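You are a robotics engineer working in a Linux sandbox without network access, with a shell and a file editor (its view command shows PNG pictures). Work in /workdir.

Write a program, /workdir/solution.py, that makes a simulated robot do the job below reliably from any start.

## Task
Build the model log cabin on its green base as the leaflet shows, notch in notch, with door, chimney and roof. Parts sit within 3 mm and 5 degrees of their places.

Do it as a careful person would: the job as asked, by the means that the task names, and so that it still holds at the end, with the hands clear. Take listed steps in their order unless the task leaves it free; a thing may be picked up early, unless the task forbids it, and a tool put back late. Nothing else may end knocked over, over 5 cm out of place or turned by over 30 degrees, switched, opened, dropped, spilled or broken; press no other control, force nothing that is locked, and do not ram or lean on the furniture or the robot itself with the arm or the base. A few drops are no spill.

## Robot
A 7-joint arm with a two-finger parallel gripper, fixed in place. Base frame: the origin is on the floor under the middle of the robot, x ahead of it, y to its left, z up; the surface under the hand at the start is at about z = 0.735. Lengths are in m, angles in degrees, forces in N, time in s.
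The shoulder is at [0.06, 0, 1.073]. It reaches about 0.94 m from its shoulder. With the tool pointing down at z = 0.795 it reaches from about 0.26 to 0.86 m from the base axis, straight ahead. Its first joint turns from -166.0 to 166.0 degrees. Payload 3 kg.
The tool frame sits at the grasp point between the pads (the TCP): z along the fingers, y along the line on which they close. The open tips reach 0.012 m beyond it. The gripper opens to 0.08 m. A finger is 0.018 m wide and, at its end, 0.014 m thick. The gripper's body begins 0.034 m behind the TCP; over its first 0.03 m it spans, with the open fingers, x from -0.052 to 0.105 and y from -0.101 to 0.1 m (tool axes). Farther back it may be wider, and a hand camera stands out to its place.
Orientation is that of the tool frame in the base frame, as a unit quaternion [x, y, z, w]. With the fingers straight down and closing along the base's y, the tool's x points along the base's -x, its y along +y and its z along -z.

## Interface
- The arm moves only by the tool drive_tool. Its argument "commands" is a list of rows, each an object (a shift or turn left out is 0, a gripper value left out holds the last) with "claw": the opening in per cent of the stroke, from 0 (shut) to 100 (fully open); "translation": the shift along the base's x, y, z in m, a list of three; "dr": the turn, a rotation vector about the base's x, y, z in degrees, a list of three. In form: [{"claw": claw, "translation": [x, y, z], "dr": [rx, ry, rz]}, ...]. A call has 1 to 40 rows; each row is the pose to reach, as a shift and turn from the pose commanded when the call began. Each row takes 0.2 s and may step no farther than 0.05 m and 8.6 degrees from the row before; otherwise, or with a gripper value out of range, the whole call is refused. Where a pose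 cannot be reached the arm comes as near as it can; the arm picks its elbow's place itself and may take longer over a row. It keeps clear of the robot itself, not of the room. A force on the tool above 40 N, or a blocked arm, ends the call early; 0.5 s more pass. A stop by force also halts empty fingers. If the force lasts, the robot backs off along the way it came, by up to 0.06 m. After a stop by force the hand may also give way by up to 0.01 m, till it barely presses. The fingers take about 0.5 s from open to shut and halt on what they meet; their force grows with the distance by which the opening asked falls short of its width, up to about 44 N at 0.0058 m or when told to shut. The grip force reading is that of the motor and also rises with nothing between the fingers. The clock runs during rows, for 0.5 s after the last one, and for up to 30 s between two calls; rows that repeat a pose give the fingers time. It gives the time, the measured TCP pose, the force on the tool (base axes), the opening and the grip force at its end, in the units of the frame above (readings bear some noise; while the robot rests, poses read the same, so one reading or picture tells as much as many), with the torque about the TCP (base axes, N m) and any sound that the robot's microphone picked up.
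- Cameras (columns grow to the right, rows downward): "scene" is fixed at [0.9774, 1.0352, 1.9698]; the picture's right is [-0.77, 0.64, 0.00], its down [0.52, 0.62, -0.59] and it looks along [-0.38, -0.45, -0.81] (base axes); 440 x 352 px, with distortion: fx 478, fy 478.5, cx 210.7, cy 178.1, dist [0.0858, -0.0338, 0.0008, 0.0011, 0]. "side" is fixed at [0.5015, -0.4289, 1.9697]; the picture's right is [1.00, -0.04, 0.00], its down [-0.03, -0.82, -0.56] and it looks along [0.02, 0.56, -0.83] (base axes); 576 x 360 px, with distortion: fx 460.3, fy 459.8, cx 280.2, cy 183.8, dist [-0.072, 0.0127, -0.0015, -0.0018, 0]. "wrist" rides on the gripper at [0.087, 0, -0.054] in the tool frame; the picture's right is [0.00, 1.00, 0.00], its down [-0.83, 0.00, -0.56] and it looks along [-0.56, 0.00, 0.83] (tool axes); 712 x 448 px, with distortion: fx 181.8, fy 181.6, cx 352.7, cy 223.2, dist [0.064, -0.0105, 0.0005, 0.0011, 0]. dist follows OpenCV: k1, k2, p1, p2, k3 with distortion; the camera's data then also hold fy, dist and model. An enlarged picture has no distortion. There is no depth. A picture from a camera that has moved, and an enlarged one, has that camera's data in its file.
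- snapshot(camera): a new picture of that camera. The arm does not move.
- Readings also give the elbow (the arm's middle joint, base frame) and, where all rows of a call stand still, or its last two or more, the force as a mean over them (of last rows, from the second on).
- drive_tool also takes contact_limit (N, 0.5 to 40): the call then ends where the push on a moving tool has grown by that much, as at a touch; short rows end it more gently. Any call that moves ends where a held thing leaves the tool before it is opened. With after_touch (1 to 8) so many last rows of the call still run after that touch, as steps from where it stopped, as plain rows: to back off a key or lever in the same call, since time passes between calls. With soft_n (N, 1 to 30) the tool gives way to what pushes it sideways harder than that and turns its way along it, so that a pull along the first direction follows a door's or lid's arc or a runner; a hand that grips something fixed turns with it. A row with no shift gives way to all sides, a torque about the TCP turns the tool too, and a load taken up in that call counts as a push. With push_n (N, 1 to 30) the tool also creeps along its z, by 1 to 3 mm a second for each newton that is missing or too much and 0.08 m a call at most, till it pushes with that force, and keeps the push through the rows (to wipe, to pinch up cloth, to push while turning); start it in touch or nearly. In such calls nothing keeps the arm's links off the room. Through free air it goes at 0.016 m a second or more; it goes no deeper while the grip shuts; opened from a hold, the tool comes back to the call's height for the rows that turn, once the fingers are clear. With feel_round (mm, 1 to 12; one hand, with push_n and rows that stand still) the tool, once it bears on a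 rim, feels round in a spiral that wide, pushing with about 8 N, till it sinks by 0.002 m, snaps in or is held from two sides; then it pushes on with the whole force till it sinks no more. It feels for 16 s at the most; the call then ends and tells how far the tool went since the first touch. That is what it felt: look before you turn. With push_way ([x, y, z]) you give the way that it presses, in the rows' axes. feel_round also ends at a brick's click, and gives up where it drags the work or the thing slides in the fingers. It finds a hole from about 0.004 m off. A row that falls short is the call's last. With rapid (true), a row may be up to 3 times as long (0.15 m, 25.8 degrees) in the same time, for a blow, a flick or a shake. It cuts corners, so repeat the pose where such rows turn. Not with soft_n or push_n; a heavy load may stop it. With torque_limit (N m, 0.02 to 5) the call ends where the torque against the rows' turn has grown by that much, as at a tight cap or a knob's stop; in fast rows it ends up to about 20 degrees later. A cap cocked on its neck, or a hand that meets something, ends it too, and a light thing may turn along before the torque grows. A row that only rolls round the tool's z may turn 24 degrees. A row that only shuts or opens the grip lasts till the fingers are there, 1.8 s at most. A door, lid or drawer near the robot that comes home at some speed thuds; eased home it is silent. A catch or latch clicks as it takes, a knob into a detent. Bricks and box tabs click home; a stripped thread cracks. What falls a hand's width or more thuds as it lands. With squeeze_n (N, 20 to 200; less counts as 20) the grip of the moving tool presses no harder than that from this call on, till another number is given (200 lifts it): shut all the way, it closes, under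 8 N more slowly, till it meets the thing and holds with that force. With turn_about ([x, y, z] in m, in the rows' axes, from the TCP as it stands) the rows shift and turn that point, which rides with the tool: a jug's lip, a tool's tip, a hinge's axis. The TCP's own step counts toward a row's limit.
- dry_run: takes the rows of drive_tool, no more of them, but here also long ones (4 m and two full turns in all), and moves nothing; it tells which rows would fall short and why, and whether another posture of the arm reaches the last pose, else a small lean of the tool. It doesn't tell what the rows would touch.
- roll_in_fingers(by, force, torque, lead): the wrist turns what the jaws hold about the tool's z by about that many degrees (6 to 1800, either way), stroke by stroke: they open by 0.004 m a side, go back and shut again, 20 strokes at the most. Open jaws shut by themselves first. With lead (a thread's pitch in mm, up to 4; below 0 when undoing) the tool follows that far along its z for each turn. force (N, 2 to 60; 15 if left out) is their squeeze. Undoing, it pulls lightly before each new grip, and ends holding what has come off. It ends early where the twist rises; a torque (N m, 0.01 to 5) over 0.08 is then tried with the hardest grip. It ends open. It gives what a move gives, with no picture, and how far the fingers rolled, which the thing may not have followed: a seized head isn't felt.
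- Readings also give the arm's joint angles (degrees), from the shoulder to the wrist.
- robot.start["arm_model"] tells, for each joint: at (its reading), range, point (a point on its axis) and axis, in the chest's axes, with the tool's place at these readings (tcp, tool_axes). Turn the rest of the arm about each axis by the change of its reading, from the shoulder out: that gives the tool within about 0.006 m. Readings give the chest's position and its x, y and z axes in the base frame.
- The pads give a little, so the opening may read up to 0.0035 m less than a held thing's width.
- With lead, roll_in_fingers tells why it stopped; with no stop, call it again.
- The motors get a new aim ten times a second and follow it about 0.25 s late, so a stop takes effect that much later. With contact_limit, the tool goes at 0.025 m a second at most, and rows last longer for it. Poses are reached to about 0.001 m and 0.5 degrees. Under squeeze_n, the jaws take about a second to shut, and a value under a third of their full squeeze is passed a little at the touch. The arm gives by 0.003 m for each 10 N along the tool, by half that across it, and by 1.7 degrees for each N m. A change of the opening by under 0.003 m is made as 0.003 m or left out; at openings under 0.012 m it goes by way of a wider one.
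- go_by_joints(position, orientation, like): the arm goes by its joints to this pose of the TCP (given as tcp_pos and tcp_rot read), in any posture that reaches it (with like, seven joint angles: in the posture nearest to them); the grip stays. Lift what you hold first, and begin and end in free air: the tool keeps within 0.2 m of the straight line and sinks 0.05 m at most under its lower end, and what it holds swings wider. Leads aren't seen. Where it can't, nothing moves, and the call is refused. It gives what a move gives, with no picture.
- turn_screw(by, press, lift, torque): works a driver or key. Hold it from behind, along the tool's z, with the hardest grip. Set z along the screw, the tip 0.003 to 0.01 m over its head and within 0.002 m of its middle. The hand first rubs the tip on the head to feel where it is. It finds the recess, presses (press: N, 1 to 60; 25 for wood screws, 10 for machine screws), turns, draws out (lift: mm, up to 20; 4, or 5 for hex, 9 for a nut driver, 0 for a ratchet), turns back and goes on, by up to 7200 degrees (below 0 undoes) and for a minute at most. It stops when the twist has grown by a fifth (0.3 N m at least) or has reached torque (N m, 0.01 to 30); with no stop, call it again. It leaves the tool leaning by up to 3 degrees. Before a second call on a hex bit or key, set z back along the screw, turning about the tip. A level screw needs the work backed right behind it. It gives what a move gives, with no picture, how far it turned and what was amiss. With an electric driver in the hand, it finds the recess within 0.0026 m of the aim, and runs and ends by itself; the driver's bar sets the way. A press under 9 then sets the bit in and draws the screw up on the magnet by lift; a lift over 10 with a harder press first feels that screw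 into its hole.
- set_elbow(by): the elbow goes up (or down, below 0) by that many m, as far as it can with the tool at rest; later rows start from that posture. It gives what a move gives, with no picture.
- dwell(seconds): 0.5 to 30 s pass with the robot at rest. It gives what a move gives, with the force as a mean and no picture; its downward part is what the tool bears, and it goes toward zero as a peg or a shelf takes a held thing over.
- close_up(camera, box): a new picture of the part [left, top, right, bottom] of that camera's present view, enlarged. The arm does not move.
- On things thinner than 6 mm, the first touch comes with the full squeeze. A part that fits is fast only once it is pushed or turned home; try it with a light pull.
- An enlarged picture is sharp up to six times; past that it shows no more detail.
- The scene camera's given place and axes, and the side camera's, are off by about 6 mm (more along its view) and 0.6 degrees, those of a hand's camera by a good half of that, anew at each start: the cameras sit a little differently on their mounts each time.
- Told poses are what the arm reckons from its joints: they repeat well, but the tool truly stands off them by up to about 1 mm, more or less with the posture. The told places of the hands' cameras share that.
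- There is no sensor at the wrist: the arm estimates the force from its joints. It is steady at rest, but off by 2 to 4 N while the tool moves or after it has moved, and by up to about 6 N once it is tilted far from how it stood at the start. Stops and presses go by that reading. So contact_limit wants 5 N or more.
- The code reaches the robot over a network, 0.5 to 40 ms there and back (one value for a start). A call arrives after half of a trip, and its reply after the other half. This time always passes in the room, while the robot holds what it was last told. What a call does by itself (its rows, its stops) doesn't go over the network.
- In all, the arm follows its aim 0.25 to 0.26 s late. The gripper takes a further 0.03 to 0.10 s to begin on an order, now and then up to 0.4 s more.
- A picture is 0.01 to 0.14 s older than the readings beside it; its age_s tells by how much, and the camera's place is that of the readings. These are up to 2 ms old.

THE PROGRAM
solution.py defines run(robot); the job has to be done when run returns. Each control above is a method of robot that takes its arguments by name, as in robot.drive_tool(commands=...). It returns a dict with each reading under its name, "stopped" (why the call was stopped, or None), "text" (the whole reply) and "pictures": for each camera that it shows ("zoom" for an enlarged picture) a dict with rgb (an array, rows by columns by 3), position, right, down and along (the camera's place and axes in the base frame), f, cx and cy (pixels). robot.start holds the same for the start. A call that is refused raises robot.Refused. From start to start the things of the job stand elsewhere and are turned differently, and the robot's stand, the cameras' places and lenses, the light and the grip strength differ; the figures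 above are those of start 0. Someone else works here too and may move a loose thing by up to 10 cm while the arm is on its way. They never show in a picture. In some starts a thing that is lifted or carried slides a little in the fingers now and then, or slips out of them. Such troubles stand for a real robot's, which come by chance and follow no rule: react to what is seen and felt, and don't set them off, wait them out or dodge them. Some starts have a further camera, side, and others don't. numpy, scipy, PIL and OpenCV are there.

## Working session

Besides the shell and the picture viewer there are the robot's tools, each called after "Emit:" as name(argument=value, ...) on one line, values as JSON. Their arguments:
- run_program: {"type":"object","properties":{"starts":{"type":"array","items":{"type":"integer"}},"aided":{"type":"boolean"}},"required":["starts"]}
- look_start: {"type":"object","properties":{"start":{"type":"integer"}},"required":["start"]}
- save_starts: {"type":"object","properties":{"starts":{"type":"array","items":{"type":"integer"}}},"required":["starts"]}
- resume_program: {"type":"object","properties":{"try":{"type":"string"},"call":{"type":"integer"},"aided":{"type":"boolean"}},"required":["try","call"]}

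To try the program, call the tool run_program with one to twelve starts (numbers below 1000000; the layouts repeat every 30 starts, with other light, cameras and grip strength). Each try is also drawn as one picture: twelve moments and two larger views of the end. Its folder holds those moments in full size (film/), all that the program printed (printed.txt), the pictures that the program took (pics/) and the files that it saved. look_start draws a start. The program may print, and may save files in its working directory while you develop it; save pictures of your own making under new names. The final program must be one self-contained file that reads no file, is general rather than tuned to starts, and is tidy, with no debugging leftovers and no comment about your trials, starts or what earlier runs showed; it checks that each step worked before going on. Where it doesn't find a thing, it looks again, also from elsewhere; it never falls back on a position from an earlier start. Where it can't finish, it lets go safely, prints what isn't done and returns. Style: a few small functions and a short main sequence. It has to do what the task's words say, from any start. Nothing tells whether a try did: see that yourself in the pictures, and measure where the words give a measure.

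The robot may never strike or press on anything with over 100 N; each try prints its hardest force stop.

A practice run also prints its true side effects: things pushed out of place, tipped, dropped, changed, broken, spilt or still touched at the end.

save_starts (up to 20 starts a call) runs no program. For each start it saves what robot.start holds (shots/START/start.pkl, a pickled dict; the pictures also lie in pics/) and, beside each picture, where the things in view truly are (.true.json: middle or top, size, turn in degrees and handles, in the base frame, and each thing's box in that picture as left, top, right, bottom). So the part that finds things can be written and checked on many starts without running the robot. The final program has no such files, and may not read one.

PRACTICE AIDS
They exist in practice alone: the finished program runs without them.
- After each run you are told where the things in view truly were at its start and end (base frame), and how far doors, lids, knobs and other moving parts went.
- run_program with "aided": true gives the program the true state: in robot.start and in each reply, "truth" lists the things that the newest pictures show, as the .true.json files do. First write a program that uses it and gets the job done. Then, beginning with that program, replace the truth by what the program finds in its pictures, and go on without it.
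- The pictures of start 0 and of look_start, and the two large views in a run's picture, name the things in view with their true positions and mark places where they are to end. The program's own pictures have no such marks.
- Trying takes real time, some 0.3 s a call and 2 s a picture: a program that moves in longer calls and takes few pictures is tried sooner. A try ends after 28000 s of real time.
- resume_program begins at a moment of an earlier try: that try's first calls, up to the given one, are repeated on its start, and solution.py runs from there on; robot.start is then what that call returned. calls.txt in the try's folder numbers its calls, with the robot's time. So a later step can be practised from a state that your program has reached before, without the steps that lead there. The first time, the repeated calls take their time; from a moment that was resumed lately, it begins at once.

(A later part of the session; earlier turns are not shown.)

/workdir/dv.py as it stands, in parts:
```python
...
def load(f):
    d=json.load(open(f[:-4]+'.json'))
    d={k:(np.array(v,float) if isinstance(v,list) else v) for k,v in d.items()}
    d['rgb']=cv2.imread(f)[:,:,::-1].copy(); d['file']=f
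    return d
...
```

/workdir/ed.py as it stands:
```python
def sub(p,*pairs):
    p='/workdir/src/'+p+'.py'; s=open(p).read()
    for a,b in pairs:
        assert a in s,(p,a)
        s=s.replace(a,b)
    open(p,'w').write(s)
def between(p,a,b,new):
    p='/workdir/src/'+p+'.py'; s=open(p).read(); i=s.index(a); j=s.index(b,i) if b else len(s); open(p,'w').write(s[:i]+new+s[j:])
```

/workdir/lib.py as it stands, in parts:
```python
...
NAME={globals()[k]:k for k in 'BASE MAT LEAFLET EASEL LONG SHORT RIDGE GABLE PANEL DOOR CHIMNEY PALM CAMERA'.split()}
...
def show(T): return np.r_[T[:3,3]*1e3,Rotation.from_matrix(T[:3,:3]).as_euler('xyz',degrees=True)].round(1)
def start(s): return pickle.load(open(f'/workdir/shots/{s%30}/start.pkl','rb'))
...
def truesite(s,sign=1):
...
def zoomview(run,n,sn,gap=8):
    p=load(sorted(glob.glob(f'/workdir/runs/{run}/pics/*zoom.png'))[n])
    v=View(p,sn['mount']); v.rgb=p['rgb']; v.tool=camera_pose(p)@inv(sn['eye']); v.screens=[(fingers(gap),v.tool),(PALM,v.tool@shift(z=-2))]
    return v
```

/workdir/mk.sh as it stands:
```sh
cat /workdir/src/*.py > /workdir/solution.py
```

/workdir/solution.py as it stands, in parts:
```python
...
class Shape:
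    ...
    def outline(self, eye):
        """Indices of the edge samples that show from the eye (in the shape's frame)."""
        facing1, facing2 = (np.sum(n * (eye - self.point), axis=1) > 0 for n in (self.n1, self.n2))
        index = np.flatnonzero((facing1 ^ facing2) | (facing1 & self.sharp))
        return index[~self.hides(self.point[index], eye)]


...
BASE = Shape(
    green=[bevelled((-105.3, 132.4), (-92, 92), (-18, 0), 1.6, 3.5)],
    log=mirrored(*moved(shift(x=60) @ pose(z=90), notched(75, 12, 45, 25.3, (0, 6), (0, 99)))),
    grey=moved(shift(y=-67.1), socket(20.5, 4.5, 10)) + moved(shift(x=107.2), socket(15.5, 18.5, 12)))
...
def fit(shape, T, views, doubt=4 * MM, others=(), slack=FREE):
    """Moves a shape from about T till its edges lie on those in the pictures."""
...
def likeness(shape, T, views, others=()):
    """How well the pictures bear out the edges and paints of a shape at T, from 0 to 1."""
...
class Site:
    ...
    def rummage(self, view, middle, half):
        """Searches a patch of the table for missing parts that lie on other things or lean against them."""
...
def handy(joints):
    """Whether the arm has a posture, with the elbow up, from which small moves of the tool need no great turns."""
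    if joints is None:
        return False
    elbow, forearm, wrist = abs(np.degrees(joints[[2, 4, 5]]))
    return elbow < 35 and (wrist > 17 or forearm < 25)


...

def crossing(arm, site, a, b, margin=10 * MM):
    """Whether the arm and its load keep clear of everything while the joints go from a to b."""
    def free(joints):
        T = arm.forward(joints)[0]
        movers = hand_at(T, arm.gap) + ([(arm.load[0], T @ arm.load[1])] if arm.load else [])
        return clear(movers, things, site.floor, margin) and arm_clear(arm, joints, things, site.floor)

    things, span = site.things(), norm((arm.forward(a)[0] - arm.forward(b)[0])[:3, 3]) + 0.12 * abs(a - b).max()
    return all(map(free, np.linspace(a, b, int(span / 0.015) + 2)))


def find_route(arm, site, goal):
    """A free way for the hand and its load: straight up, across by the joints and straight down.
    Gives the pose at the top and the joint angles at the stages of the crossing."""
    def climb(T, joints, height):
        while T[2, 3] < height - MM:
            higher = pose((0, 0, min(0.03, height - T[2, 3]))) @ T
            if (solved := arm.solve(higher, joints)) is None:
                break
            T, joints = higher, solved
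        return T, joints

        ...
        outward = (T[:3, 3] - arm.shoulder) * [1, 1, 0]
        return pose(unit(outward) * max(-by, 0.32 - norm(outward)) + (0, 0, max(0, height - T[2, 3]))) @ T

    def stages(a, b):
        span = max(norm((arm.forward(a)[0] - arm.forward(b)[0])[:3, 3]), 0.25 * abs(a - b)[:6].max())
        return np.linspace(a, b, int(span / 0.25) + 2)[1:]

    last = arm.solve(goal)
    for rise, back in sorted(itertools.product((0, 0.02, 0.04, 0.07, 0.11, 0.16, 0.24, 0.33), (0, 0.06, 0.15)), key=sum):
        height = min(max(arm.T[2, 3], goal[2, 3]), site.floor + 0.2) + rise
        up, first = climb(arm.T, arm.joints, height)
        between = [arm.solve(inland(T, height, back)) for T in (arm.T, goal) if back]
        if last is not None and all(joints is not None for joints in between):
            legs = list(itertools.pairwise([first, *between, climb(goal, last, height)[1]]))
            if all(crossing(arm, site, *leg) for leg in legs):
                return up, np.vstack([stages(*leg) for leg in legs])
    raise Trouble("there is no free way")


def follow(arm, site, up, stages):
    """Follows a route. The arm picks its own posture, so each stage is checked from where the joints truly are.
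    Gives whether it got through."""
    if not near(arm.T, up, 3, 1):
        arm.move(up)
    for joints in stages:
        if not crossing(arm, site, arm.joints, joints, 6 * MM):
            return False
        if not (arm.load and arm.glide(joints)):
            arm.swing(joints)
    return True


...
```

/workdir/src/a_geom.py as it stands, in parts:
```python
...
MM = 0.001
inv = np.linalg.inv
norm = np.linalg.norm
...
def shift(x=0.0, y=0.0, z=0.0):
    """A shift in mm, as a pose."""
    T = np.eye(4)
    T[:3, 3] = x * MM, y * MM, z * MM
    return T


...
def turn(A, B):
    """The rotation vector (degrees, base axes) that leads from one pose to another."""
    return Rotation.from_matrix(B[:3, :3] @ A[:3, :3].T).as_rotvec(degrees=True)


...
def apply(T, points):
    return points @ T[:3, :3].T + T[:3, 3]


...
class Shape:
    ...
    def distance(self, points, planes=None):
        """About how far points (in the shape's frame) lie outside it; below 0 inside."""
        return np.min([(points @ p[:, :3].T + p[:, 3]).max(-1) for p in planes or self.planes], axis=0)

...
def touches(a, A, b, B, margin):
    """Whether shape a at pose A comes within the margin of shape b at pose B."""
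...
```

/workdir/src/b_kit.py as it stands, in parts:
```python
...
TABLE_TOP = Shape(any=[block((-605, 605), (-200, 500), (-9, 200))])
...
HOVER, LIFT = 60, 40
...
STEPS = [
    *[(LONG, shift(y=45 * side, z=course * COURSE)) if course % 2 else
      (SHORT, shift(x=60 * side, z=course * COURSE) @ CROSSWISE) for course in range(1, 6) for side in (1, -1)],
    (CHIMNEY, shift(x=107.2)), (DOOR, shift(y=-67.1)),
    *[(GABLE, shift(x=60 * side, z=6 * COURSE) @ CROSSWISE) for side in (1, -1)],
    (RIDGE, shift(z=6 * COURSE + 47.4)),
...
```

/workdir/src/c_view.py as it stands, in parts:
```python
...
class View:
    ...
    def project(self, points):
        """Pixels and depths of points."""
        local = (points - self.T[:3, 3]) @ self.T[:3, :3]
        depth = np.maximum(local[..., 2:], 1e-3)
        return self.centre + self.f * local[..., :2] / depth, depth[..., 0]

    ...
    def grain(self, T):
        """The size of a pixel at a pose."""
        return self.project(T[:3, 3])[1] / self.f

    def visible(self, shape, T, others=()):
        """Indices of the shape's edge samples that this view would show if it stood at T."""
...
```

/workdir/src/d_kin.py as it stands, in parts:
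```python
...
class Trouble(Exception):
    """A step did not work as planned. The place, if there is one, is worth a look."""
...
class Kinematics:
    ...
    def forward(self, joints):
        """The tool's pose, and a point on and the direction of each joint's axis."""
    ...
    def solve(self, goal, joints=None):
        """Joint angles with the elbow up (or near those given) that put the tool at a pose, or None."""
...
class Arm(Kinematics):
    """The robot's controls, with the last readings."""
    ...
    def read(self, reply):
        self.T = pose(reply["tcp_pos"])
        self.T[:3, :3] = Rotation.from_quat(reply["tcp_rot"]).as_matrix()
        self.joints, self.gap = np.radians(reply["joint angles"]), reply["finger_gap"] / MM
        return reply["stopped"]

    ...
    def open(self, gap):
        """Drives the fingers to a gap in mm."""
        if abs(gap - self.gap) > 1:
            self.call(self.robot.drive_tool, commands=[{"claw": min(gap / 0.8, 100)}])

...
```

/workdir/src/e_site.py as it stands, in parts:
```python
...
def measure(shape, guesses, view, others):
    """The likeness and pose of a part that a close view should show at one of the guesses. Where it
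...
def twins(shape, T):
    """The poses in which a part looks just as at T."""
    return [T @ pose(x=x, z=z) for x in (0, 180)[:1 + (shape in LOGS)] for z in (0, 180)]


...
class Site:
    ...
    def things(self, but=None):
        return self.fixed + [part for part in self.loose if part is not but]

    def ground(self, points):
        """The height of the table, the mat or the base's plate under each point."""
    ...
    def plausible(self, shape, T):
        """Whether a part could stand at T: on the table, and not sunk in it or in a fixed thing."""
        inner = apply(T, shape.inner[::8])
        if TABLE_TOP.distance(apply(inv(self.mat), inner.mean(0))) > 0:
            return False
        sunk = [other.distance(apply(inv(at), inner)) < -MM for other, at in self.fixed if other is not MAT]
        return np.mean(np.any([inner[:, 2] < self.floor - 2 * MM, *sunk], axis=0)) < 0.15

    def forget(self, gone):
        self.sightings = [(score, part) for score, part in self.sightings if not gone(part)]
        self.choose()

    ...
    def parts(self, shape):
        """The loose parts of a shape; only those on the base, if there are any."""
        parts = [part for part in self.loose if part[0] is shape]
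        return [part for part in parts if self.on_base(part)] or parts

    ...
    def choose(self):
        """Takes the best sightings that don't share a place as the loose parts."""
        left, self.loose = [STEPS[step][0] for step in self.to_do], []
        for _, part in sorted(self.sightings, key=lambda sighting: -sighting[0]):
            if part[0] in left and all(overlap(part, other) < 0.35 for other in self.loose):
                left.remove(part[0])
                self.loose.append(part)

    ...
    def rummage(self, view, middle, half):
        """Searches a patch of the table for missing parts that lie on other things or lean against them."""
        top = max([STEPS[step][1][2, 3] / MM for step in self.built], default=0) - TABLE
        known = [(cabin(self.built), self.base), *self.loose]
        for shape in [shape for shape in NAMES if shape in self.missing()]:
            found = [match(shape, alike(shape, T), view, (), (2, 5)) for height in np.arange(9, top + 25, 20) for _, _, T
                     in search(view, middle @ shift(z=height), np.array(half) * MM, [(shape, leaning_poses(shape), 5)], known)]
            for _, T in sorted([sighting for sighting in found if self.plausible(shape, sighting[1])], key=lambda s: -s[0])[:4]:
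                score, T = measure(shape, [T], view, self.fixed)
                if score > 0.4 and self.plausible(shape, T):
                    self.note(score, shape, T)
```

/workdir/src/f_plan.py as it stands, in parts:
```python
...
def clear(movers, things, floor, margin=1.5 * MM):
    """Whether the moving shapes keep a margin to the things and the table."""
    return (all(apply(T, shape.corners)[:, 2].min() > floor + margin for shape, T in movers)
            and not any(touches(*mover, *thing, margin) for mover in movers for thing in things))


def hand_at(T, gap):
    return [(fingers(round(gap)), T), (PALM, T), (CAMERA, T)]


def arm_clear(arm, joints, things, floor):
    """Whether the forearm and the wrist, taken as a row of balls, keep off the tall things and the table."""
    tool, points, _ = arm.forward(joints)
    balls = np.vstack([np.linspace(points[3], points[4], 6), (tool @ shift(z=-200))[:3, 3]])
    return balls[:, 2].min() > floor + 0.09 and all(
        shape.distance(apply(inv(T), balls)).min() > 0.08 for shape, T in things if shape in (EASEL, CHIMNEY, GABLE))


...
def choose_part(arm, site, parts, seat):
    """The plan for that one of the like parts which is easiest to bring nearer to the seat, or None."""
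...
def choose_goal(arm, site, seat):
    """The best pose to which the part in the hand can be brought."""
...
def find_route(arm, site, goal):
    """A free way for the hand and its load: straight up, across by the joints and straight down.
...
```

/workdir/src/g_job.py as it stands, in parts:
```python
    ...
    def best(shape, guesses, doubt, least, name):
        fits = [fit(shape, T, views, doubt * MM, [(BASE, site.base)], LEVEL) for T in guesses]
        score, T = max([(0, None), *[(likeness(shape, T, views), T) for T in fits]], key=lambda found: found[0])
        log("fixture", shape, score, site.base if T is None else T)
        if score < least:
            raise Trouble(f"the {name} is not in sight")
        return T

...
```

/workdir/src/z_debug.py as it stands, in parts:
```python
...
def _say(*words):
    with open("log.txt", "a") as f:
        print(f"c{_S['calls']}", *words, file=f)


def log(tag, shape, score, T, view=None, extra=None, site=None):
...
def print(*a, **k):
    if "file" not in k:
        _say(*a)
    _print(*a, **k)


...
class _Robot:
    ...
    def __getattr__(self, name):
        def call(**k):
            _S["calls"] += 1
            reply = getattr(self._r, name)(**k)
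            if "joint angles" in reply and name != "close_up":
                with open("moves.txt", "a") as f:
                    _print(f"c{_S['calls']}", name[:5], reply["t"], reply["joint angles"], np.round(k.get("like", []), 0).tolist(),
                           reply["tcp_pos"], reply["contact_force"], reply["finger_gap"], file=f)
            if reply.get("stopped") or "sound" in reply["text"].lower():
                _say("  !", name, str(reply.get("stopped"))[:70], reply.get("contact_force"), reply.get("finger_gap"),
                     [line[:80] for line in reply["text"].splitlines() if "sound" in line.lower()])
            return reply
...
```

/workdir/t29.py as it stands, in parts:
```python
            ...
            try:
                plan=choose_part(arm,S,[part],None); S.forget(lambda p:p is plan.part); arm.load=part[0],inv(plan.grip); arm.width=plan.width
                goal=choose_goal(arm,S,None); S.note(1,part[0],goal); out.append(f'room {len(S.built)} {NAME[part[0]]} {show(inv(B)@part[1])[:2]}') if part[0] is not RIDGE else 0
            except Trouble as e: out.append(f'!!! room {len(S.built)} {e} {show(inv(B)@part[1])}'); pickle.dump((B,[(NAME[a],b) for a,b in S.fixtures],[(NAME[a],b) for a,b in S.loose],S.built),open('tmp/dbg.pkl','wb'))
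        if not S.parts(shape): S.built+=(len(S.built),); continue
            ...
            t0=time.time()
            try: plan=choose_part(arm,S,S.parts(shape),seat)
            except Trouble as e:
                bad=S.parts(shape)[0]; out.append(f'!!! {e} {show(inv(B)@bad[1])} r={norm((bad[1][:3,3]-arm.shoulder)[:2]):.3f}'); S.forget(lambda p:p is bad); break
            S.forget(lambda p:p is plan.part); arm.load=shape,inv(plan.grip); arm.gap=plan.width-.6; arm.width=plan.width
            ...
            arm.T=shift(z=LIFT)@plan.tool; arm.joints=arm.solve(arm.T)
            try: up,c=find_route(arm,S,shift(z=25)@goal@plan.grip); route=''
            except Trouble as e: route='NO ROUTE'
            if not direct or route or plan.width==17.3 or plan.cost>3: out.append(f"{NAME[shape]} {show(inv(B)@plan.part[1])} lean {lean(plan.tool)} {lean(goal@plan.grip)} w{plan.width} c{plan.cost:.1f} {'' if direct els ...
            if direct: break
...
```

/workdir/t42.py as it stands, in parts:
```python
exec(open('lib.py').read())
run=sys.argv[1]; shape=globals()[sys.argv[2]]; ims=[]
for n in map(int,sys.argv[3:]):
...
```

View /workdir/tmp/ov.png

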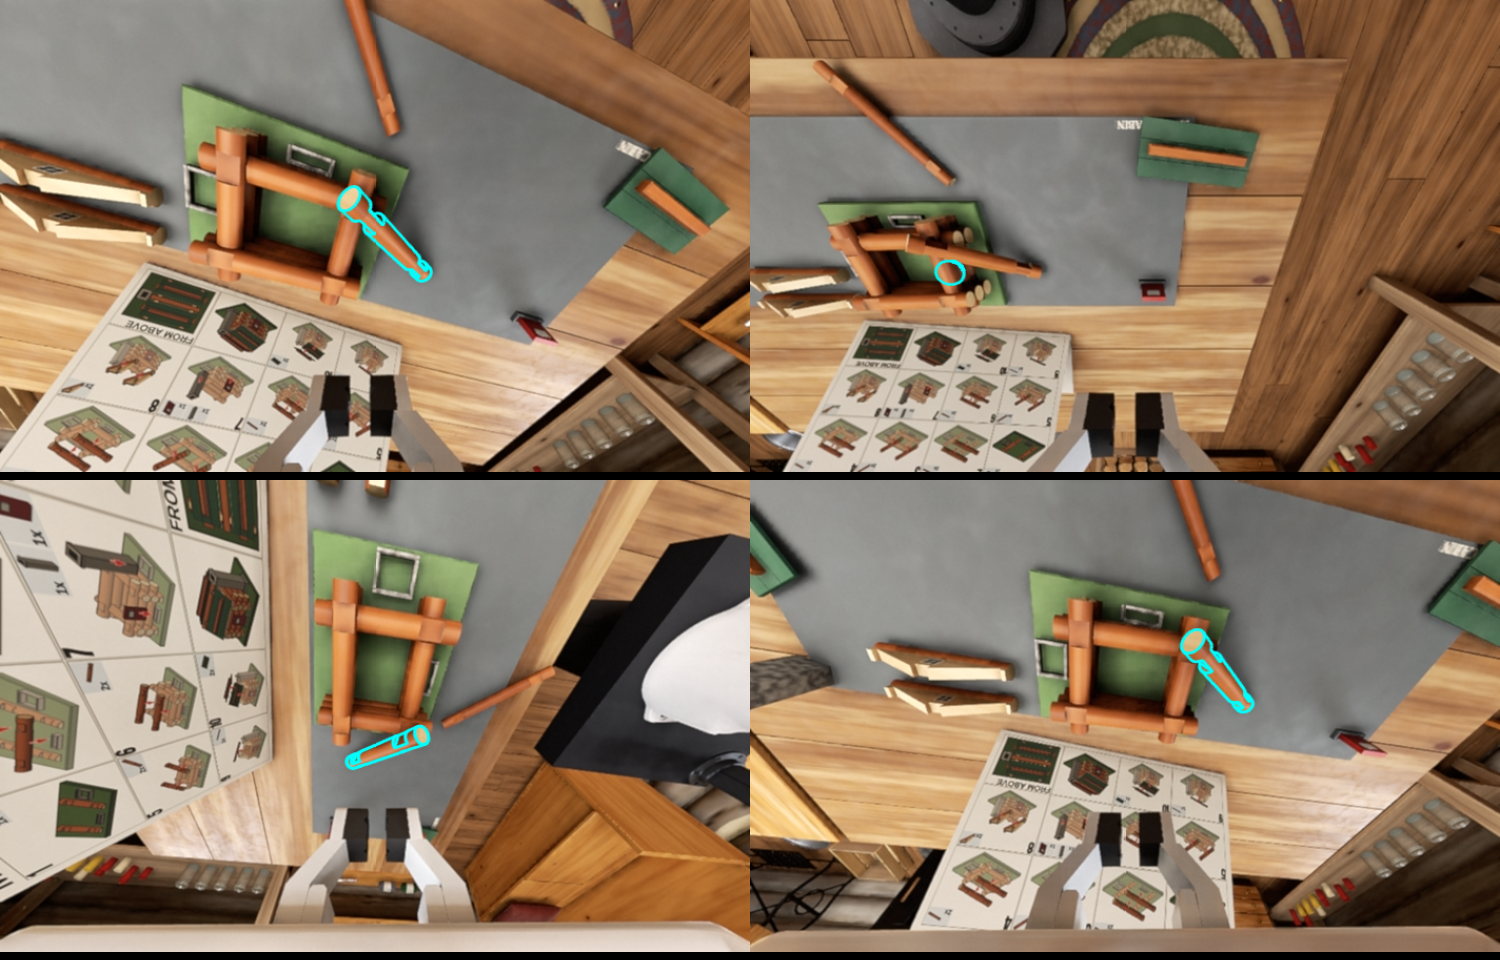

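```bash
cd /workdir && python - <<'E'
from ed import *
sub('e_site',('''on the table, and not sunk in it or in a fixed thing."""
        inner = apply(T, shape.inner[::8])
        if TABLE_TOP.distance(apply(inv(self.mat), inner.mean(0))) > 0:
            return False
''','''over the table, borne by something, and not sunk in a fixed thing."""
        inner = apply(T, shape.inner[::8])
        borne = (np.min(inner[:, 2] - self.ground(inner)) < 12 * MM
                 or any(touches(shape, T, *thing, 5 * MM) for thing in self.things()))
        if not borne or TABLE_TOP.distance(apply(inv(self.mat), inner.mean(0))) > 0:
            return False
'''),
('''            for _, T in sorted([sighting for sighting in found if self.plausible(shape, sighting[1])], key=lambda s: -s[0])[:4]:
                score, T = measure(shape, [T], view, self.fixed)
                if score > 0.4 and self.plausible(shape, T):
''','''            for _, T in sorted([(score, T) for score, T in found if credible(shape, T)], key=lambda best: -best[0])[:4]:
                score, T = measure(shape, [T], view, self.fixed)
                if score > 0.4 and credible(shape, T):
'''),
('''        top = max([STEPS[step][1][2, 3] / MM''','''        def credible(shape, T):
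            return len(view.visible(shape, T, self.fixed)) > 80 and self.plausible(shape, T)

        top = max([STEPS[step][1][2, 3] / MM'''))
E
python t42.py 038_start3 LONG 78 79 87 88; python t42.py 038_start17 CHIMNEY 76 77 85 86
```

```text
78 [-98.9   0.5] 13s [(np.float64(0.55), [-114.0, -17.7, 35.8, 81.2, 30.0, 147.0]), (np.float64(0.42), [27.5, 30.9, 113.3, -7.5, 49.3, 64.9])]
79 [-333.5  -33.7] 12s [(np.float64(0.57), [-121.8, -29.9, 105.4, -106.2, 48.0, 36.1]), (np.float64(0.59), [-109.8, -31.6, 106.3, -31.9, 51.1, 31.8]), (np.float64(0.45), [-112.9, -16.3, 35.0, 33.4, 29.4, 148.1]), (np.float64(0.45), [-113.0, -16.6, 34.6, 34.9, 29.4, 147.9])]
87 [-88.7  -5.4] 11s [(np.float64(0.64), [-113.5, -18.0, 38.0, 85.3, 30.1, 147.2]), (np.float64(0.64), [-113.5, -17.9, 38.1, 85.3, 30.1, 147.3]), (np.float64(0.46), [-114.9, 21.2, 65.7, 0.7, 48.8, 177.9]), (np.float64(0.64), [-113.8, -18.0, 37.7, -94.9, 30.1, 147.2])]
88 [-0.1 83.3] 13s [(np.float64(0.57), [-113.8, -18.0, 36.0, 81.7, 30.3, 146.8])]
76 [132.1 129.6] 16s [(np.float64(0.58), [95.5, 159.1, -5.8, -79.8, 17.5, -161.2]), (np.float64(0.5), [126.7, 30.3, 32.9, 101.1, 11.8, -161.7]), (np.float64(0.52), [126.5, 31.9, 29.6, 101.4, 11.0, -162.2])]
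77 [107.9  67.5] 15s [(np.float64(0.52), [95.4, 135.1, 8.4, -81.3, 6.6, -162.4]), (np.float64(0.58), [127.2, 15.8, 30.6, 98.9, -2.6, -164.0]), (np.float64(0.54), [128.5, 34.4, -2.9, 133.8, 83.4, -119.3]), (np.float64(0.57), [127.3, 15.9, 30.2, 98.8, -2.5, -163.9])]
85 [-266.5 -160.9] 15s []
86 [-381.7   22.8] 11s []
```

View /workdir/tmp/ov.png

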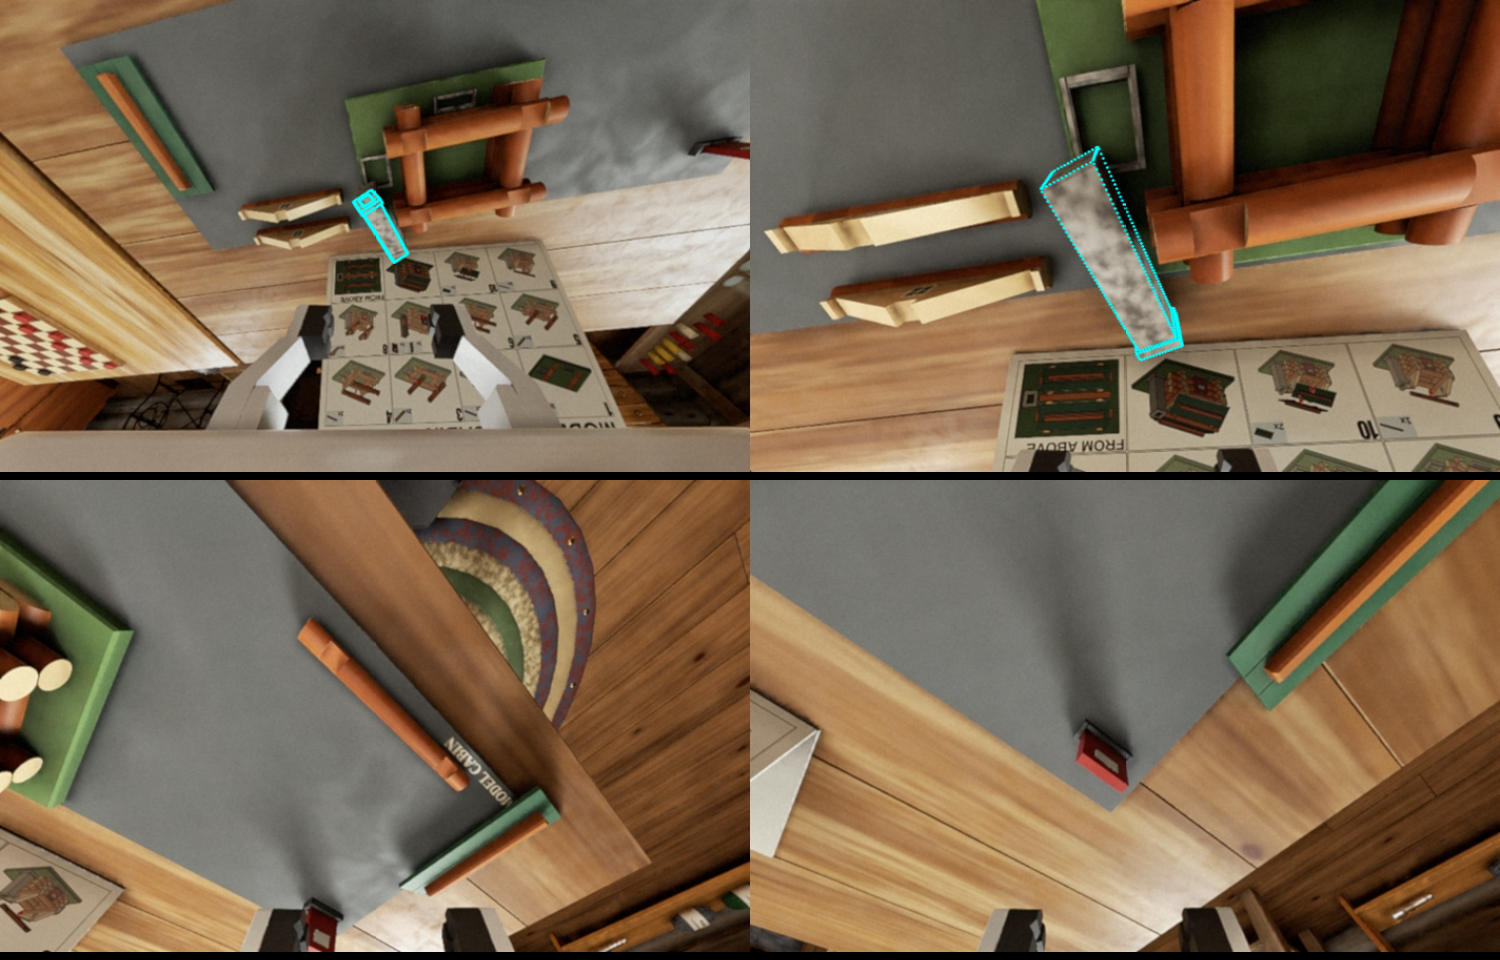

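```bash
cd /workdir && python - <<'E'
from ed import *
sub('e_site',('''            return len(view.visible(shape, T, self.fixed)) > 80 and self.plausible(shape, T)
''','''            size = norm(np.ptp(view.project(apply(T, shape.corners))[0], axis=0)) * view.grain(T)
            return size > 1.1 * shape.radius and self.plausible(shape, T)
'''))
s=open('t29.py').read()
s=s.replace('''            try: plan=choose_part(arm,S,S.parts(shape),seat)
            except Trouble as e:
                bad''','''            plan=choose_part(arm,S,S.parts(shape),seat); e='no grip'
            if not plan:
                bad''').replace("plan=choose_part(arm,S,[part],None); S.forget","plan=choose_part(arm,S,[part],None)\n                if not plan: raise Trouble('no grip')\n                S.forget")
s=s.replace("if not direct or route or plan.width==17.3 or plan.cost>3:","tilt=norm(turn(goal,min(twins(shape,B@seat),key=lambda T:norm(turn(T,goal)))))\n            if not direct or route or plan.width==17.3 or plan.cost>3.5 or tilt>8:").replace("c{plan.cost:.1f}","c{plan.cost:.1f} t{tilt:.0f}")
open('t29.py','w').write(s)
E
python t42.py 038_start3 LONG 78 79; (python t29.py $(seq 0 14) > tmp/a.txt 2>&1 & python t29.py $(seq 15 29) > tmp/b.txt 2>&1; wait); cat tmp/a.txt tmp/b.txt | sed 's/  */ /g; s/\[ /[/g' | tr '\n' '|' | sed 's/|==/\n==/g' | cut -c1-420
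```

```text
78 [-98.9   0.5] 13s [(np.float64(0.55), [-114.0, -17.7, 35.8, 81.2, 30.0, 147.0])]
79 [-333.5  -33.7] 12s [(np.float64(0.45), [-112.9, -16.3, 35.0, 33.4, 29.4, 148.1]), (np.float64(0.45), [-113.0, -16.6, 34.6, 34.9, 29.4, 147.9]), (np.float64(0.45), [-112.9, -16.3, 34.8, 33.9, 29.4, 148.0])]
== 0 13s
== 1 8s| LONG [-68.5 -226.3 -15. -88. 0. -177. ] lean 8 35 w23.0 c1.9 t45 1s
== 2 8s
== 3 8s
== 4 10s
== 5 9s
== 6 9s
== 7 8s
== 8 8s
== 9 12s
== 10 9s
== 11 11s
== 12 10s| PANEL [439.9 -95.5 -16. 0. -5.5 162. ] lean 5 8 w12 c0.6 t21 2s
== 13 11s
== 14 12s| SHORT [241.2 -58. -6. 0. 0. -1. ] lean 0 0 w17.3 c3.5 t0 1s
== 15 11s
== 16 9s
== 17 9s
== 18 8s
== 19 9s
== 20 11s
== 21 9s
== 22 9s| LONG [-330.2 205.1 -15.1 -84. 0. 19. ] lean 11 25 w23.0 c1.8 t60 1s
== 23 9s| LONG [-247.4 120.9 -15. 0. 0. 178. ] lean 0 0 w17.3 c3.5 t0 0s
== 24 12s| RIDGE [-18.5 -186. -10.1 0. 0. -6. ] lean 5 5 w15 c0.8 t0 NO ROUTE 0s
== 25 8s
== 26 8s
== 27 9s
== 28 11s
== 29 21s|
```

```bash
cd /workdir && cat > t43.py <<'E'
exec(open('lib.py').read())
class R: pass
s=24; S=truesite(s); B=S.base; r=R(); r.start=start(s); arm=Arm(r)
S.built=tuple(range(14)); S.choose(); shape,seat=STEPS[14]
plan=choose_part(arm,S,S.parts(shape),seat); S.forget(lambda p:p is plan.part); arm.load=shape,inv(plan.grip); arm.gap=14.5; arm.width=15
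print(show(plan.tool),show(plan.grip)); T=plan.tool; q=None
for h in range(0,300,30):
    U=shift(z=h)@T; q2=arm.solve(U,q); q=q2 if q2 is not None else q
    print(h,None if q2 is None else np.degrees(q2).round(0),[NAME[t[0]] for t in S.things() if not clear(hand_at(U,15)+[(shape,U@arm.load[1])],[t],0,.01)], q2 is not None and arm_clear(arm,q2,S.things(),S.floor))
E
python t43.py
```

```text
[342.7  44.9 759.9 175.    0.  -96. ] [  0.    0.7   8.  175.    0.    0. ]
0 [  5.  13.   5. 169.   7.   2. -81.] ['MAT', 'DOOR', 'GABLE'] True
30 [  7.   5.   3. 171.   8.   9. -81.] ['DOOR'] True
60 [  9.  -4.   0. 173.   5.  16. -79.] [] True
90 None [] False
120 None [] False
150 [  9. -27.  -1. 172.   2.  40. -77.] [] True
180 [  9. -33.  -0. 171.   1.  47. -77.] [] True
210 [  9. -38.  -0. 169.   1.  54. -76.] [] True
240 [  9. -41.  -0. 166.   1.  60. -76.] [] True
270 [  8. -44.  -0. 163.   1.  66. -76.] [] True
```

```bash
cd /workdir && cat >> t43.py <<'E'
arm.T=shift(z=LIFT)@plan.tool; arm.joints=arm.solve(arm.T); goal=shift(z=25)@choose_goal(arm,S,seat)@plan.grip
_c=crossing; n=0
def crossing(arm,site,a,b,margin=.01):
    global n
    ok=_c(arm,site,a,b,margin); n+=1
    if not ok and n%3==0:
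        for k,q in enumerate(np.linspace(a,b,20)):
            U=arm.forward(q)[0]; bad=[NAME[t[0]] for t in S.things() if not clear(hand_at(U,15)+[(shape,U@arm.load[1])],[t],0,.01)]
            if bad or not arm_clear(arm,q,S.things(),S.floor): print(np.degrees(a).round(),np.degrees(b).round(),k,show(U),bad); break
    return ok
print(show(goal)); find_route(arm,S,goal)
E
python t43.py 2>&1 | tail -18 | cut -c1-200
```

```text
240 [  9. -41.  -0. 166.   1.  60. -76.] [] True
270 [  8. -44.  -0. 163.   1.  66. -76.] [] True
[528.7  26.5 916.2 175.    0.  -90. ]
[ 10.   2.   1. 172.   7.  11. -81.] [  3.  -1.   0. 138.   0.  49. -87.] 0 [342.7  44.9 799.9 175.    0.  -96. ] ['DOOR']
[ 10.   2.   1. 172.   7.  11. -81.] [  9. -25.  -0. 165.   2.  44. -77.] 0 [342.7  44.9 799.9 175.    0.  -96. ] ['DOOR']
[ 10.   2.   1. 172.   7.  11. -81.] [  9. -32.  -0. 162.   1.  55. -76.] 0 [342.7  44.9 799.9 175.    0.  -96. ] ['DOOR']
[ 10.   2.   1. 172.   7.  11. -81.] [  9. -25.  -0. 165.   2.  44. -77.] 0 [342.7  44.9 799.9 175.    0.  -96. ] ['DOOR']
[ 10.   2.   1. 172.   7.  11. -81.] [  9. -32.  -0. 162.   1.  55. -76.] 0 [342.7  44.9 799.9 175.    0.  -96. ] ['DOOR']
[ 10.   2.   1. 172.   7.  11. -81.] [  9. -36.  -0. 158.   1.  62. -76.] 0 [342.7  44.9 799.9 175.    0.  -96. ] ['DOOR']
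[ 10.   2.   1. 172.   7.  11. -81.] [  3. -13.  -0. 106.   0.  92. -87.] 0 [342.7  44.9 799.9 175.    0.  -96. ] ['DOOR']
[ 10.   2.   1. 172.   7.  11. -81.] [  9. -39.  -0. 128.   1.  96. -76.] 0 [342.7  44.9 799.9 175.    0.  -96. ] ['DOOR']
Traceback (most recent call last):
  File "/workdir/t43.py", line 20, in <module>
    print(show(goal)); find_route(arm,S,goal)
                       ~~~~~~~~~~^^^^^^^^^^^^
  File "/workdir/src/f_plan.py", line 196, in find_route
    raise Trouble("there is no free way")
Trouble: there is no free way
```

```bash
cd /workdir && python - <<'E'
from ed import *
sub('f_plan',('min(0.03, height - T[2, 3])','min(0.01, height - T[2, 3])'),
('def crossing(arm, site, a, b, margin=10 * MM):','def crossing(arm, site, a, b, margin):'),
('''    for rise, back in sorted(itertools.product((0, 0.02, 0.04, 0.07, 0.11, 0.16, 0.24, 0.33), (0, 0.06, 0.15)), key=sum):
''','''    detours = sorted(itertools.product((0, 0.02, 0.04, 0.07, 0.11, 0.16, 0.24, 0.33), (0, 0.06, 0.15)), key=sum)
    for margin, (rise, back) in itertools.product((10 * MM, 3 * MM), detours):
'''),
('''            if all(crossing(arm, site, *leg) for leg in legs):
                return up, np.vstack([stages(*leg) for leg in legs])''','''            if all(crossing(arm, site, *leg, margin) for leg in legs):
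                return up, np.vstack([stages(*leg) for leg in legs]), margin'''),
('Gives the pose at the top and the joint angles at the stages of the crossing.','Gives the pose at the top, the joint angles at the stages of the crossing and the margin that it keeps.'),
('def follow(arm, site, up, stages):','def follow(arm, site, up, stages, margin):'),
('crossing(arm, site, arm.joints, joints, 6 * MM)','crossing(arm, site, arm.joints, joints, 0.6 * margin)'))
s=open('t29.py').read().replace('up,c=find_route','up,c,_=find_route'); open('t29.py','w').write(s)
s=open('src/z_debug.py').read()
s=s.replace('''            reply = getattr(self._r, name)(**k)
''','''            try:
                reply = getattr(self._r, name)(**k)
            except self.Refused as e:
                _say("  ! refused", name, str(e)[:60], np.round(k.get("like", []), 0).tolist(), np.round(k.get("position", []), 3).tolist())
                raise
''')
open('src/z_debug.py','w').write(s)
E
python t29.py 24; sh mk.sh; python -m pyflakes solution.py 2>&1 | head
cat > t44.py <<'E'
# review statistics: every built part in every after-release view
exec(open('lib.py').read())
for run in sys.argv[1:]:
    L=pickle.load(open(f'runs/{run}/log.pkl','rb')); SN=pickle.load(open(f'runs/{run}/snaps.pkl','rb'))
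    rows=[l.split() for l in open(f'runs/{run}/log.txt') if ' seated ' in l]
    for r in rows:
        c,n=int(r[0][1:]),int(r[-1][3:]); sn=[s for s in SN if s['calls']<=c][-1]; B=[T for tag,k,T,m,VT in L if m==n and tag=='base']
        if not B or sn['built']==0: continue
        B=B[0]; v=zoomview(run,n,sn,40); new=[(globals()[k],T) for tag,k,T,m,VT in L if m==n and tag=='seated']
        parts=[(STEPS[s][0],B@STEPS[s][1]) for s in range(sn['built'])]
        for s,p in enumerate(parts):
            others=[(BASE,B),*new,*[o for o in parts if o is not p]]
            full=len(p[0].outline(apply(inv(p[1]),v.T[:3,3]))); k=len(v.visible(*p,others))
            if k/full>.4:
                T=fit(*p,[v],MM,others)
                print(run,n,sn['built'],s,NAME[p[0]],round(k/full,2),round(likeness(*p,[v],others),2),round(likeness(p[0],T,[v],others),2),*show(inv(p[1])@T),flush=True)
E
nohup python t44.py 038_start1 038_start2 038_start4 038_start5 038_start8 038_start9 038_start22 > tmp/review.txt 2>&1 &
```

```text
== 24 15s
python3.13: No module named pyflakes
```

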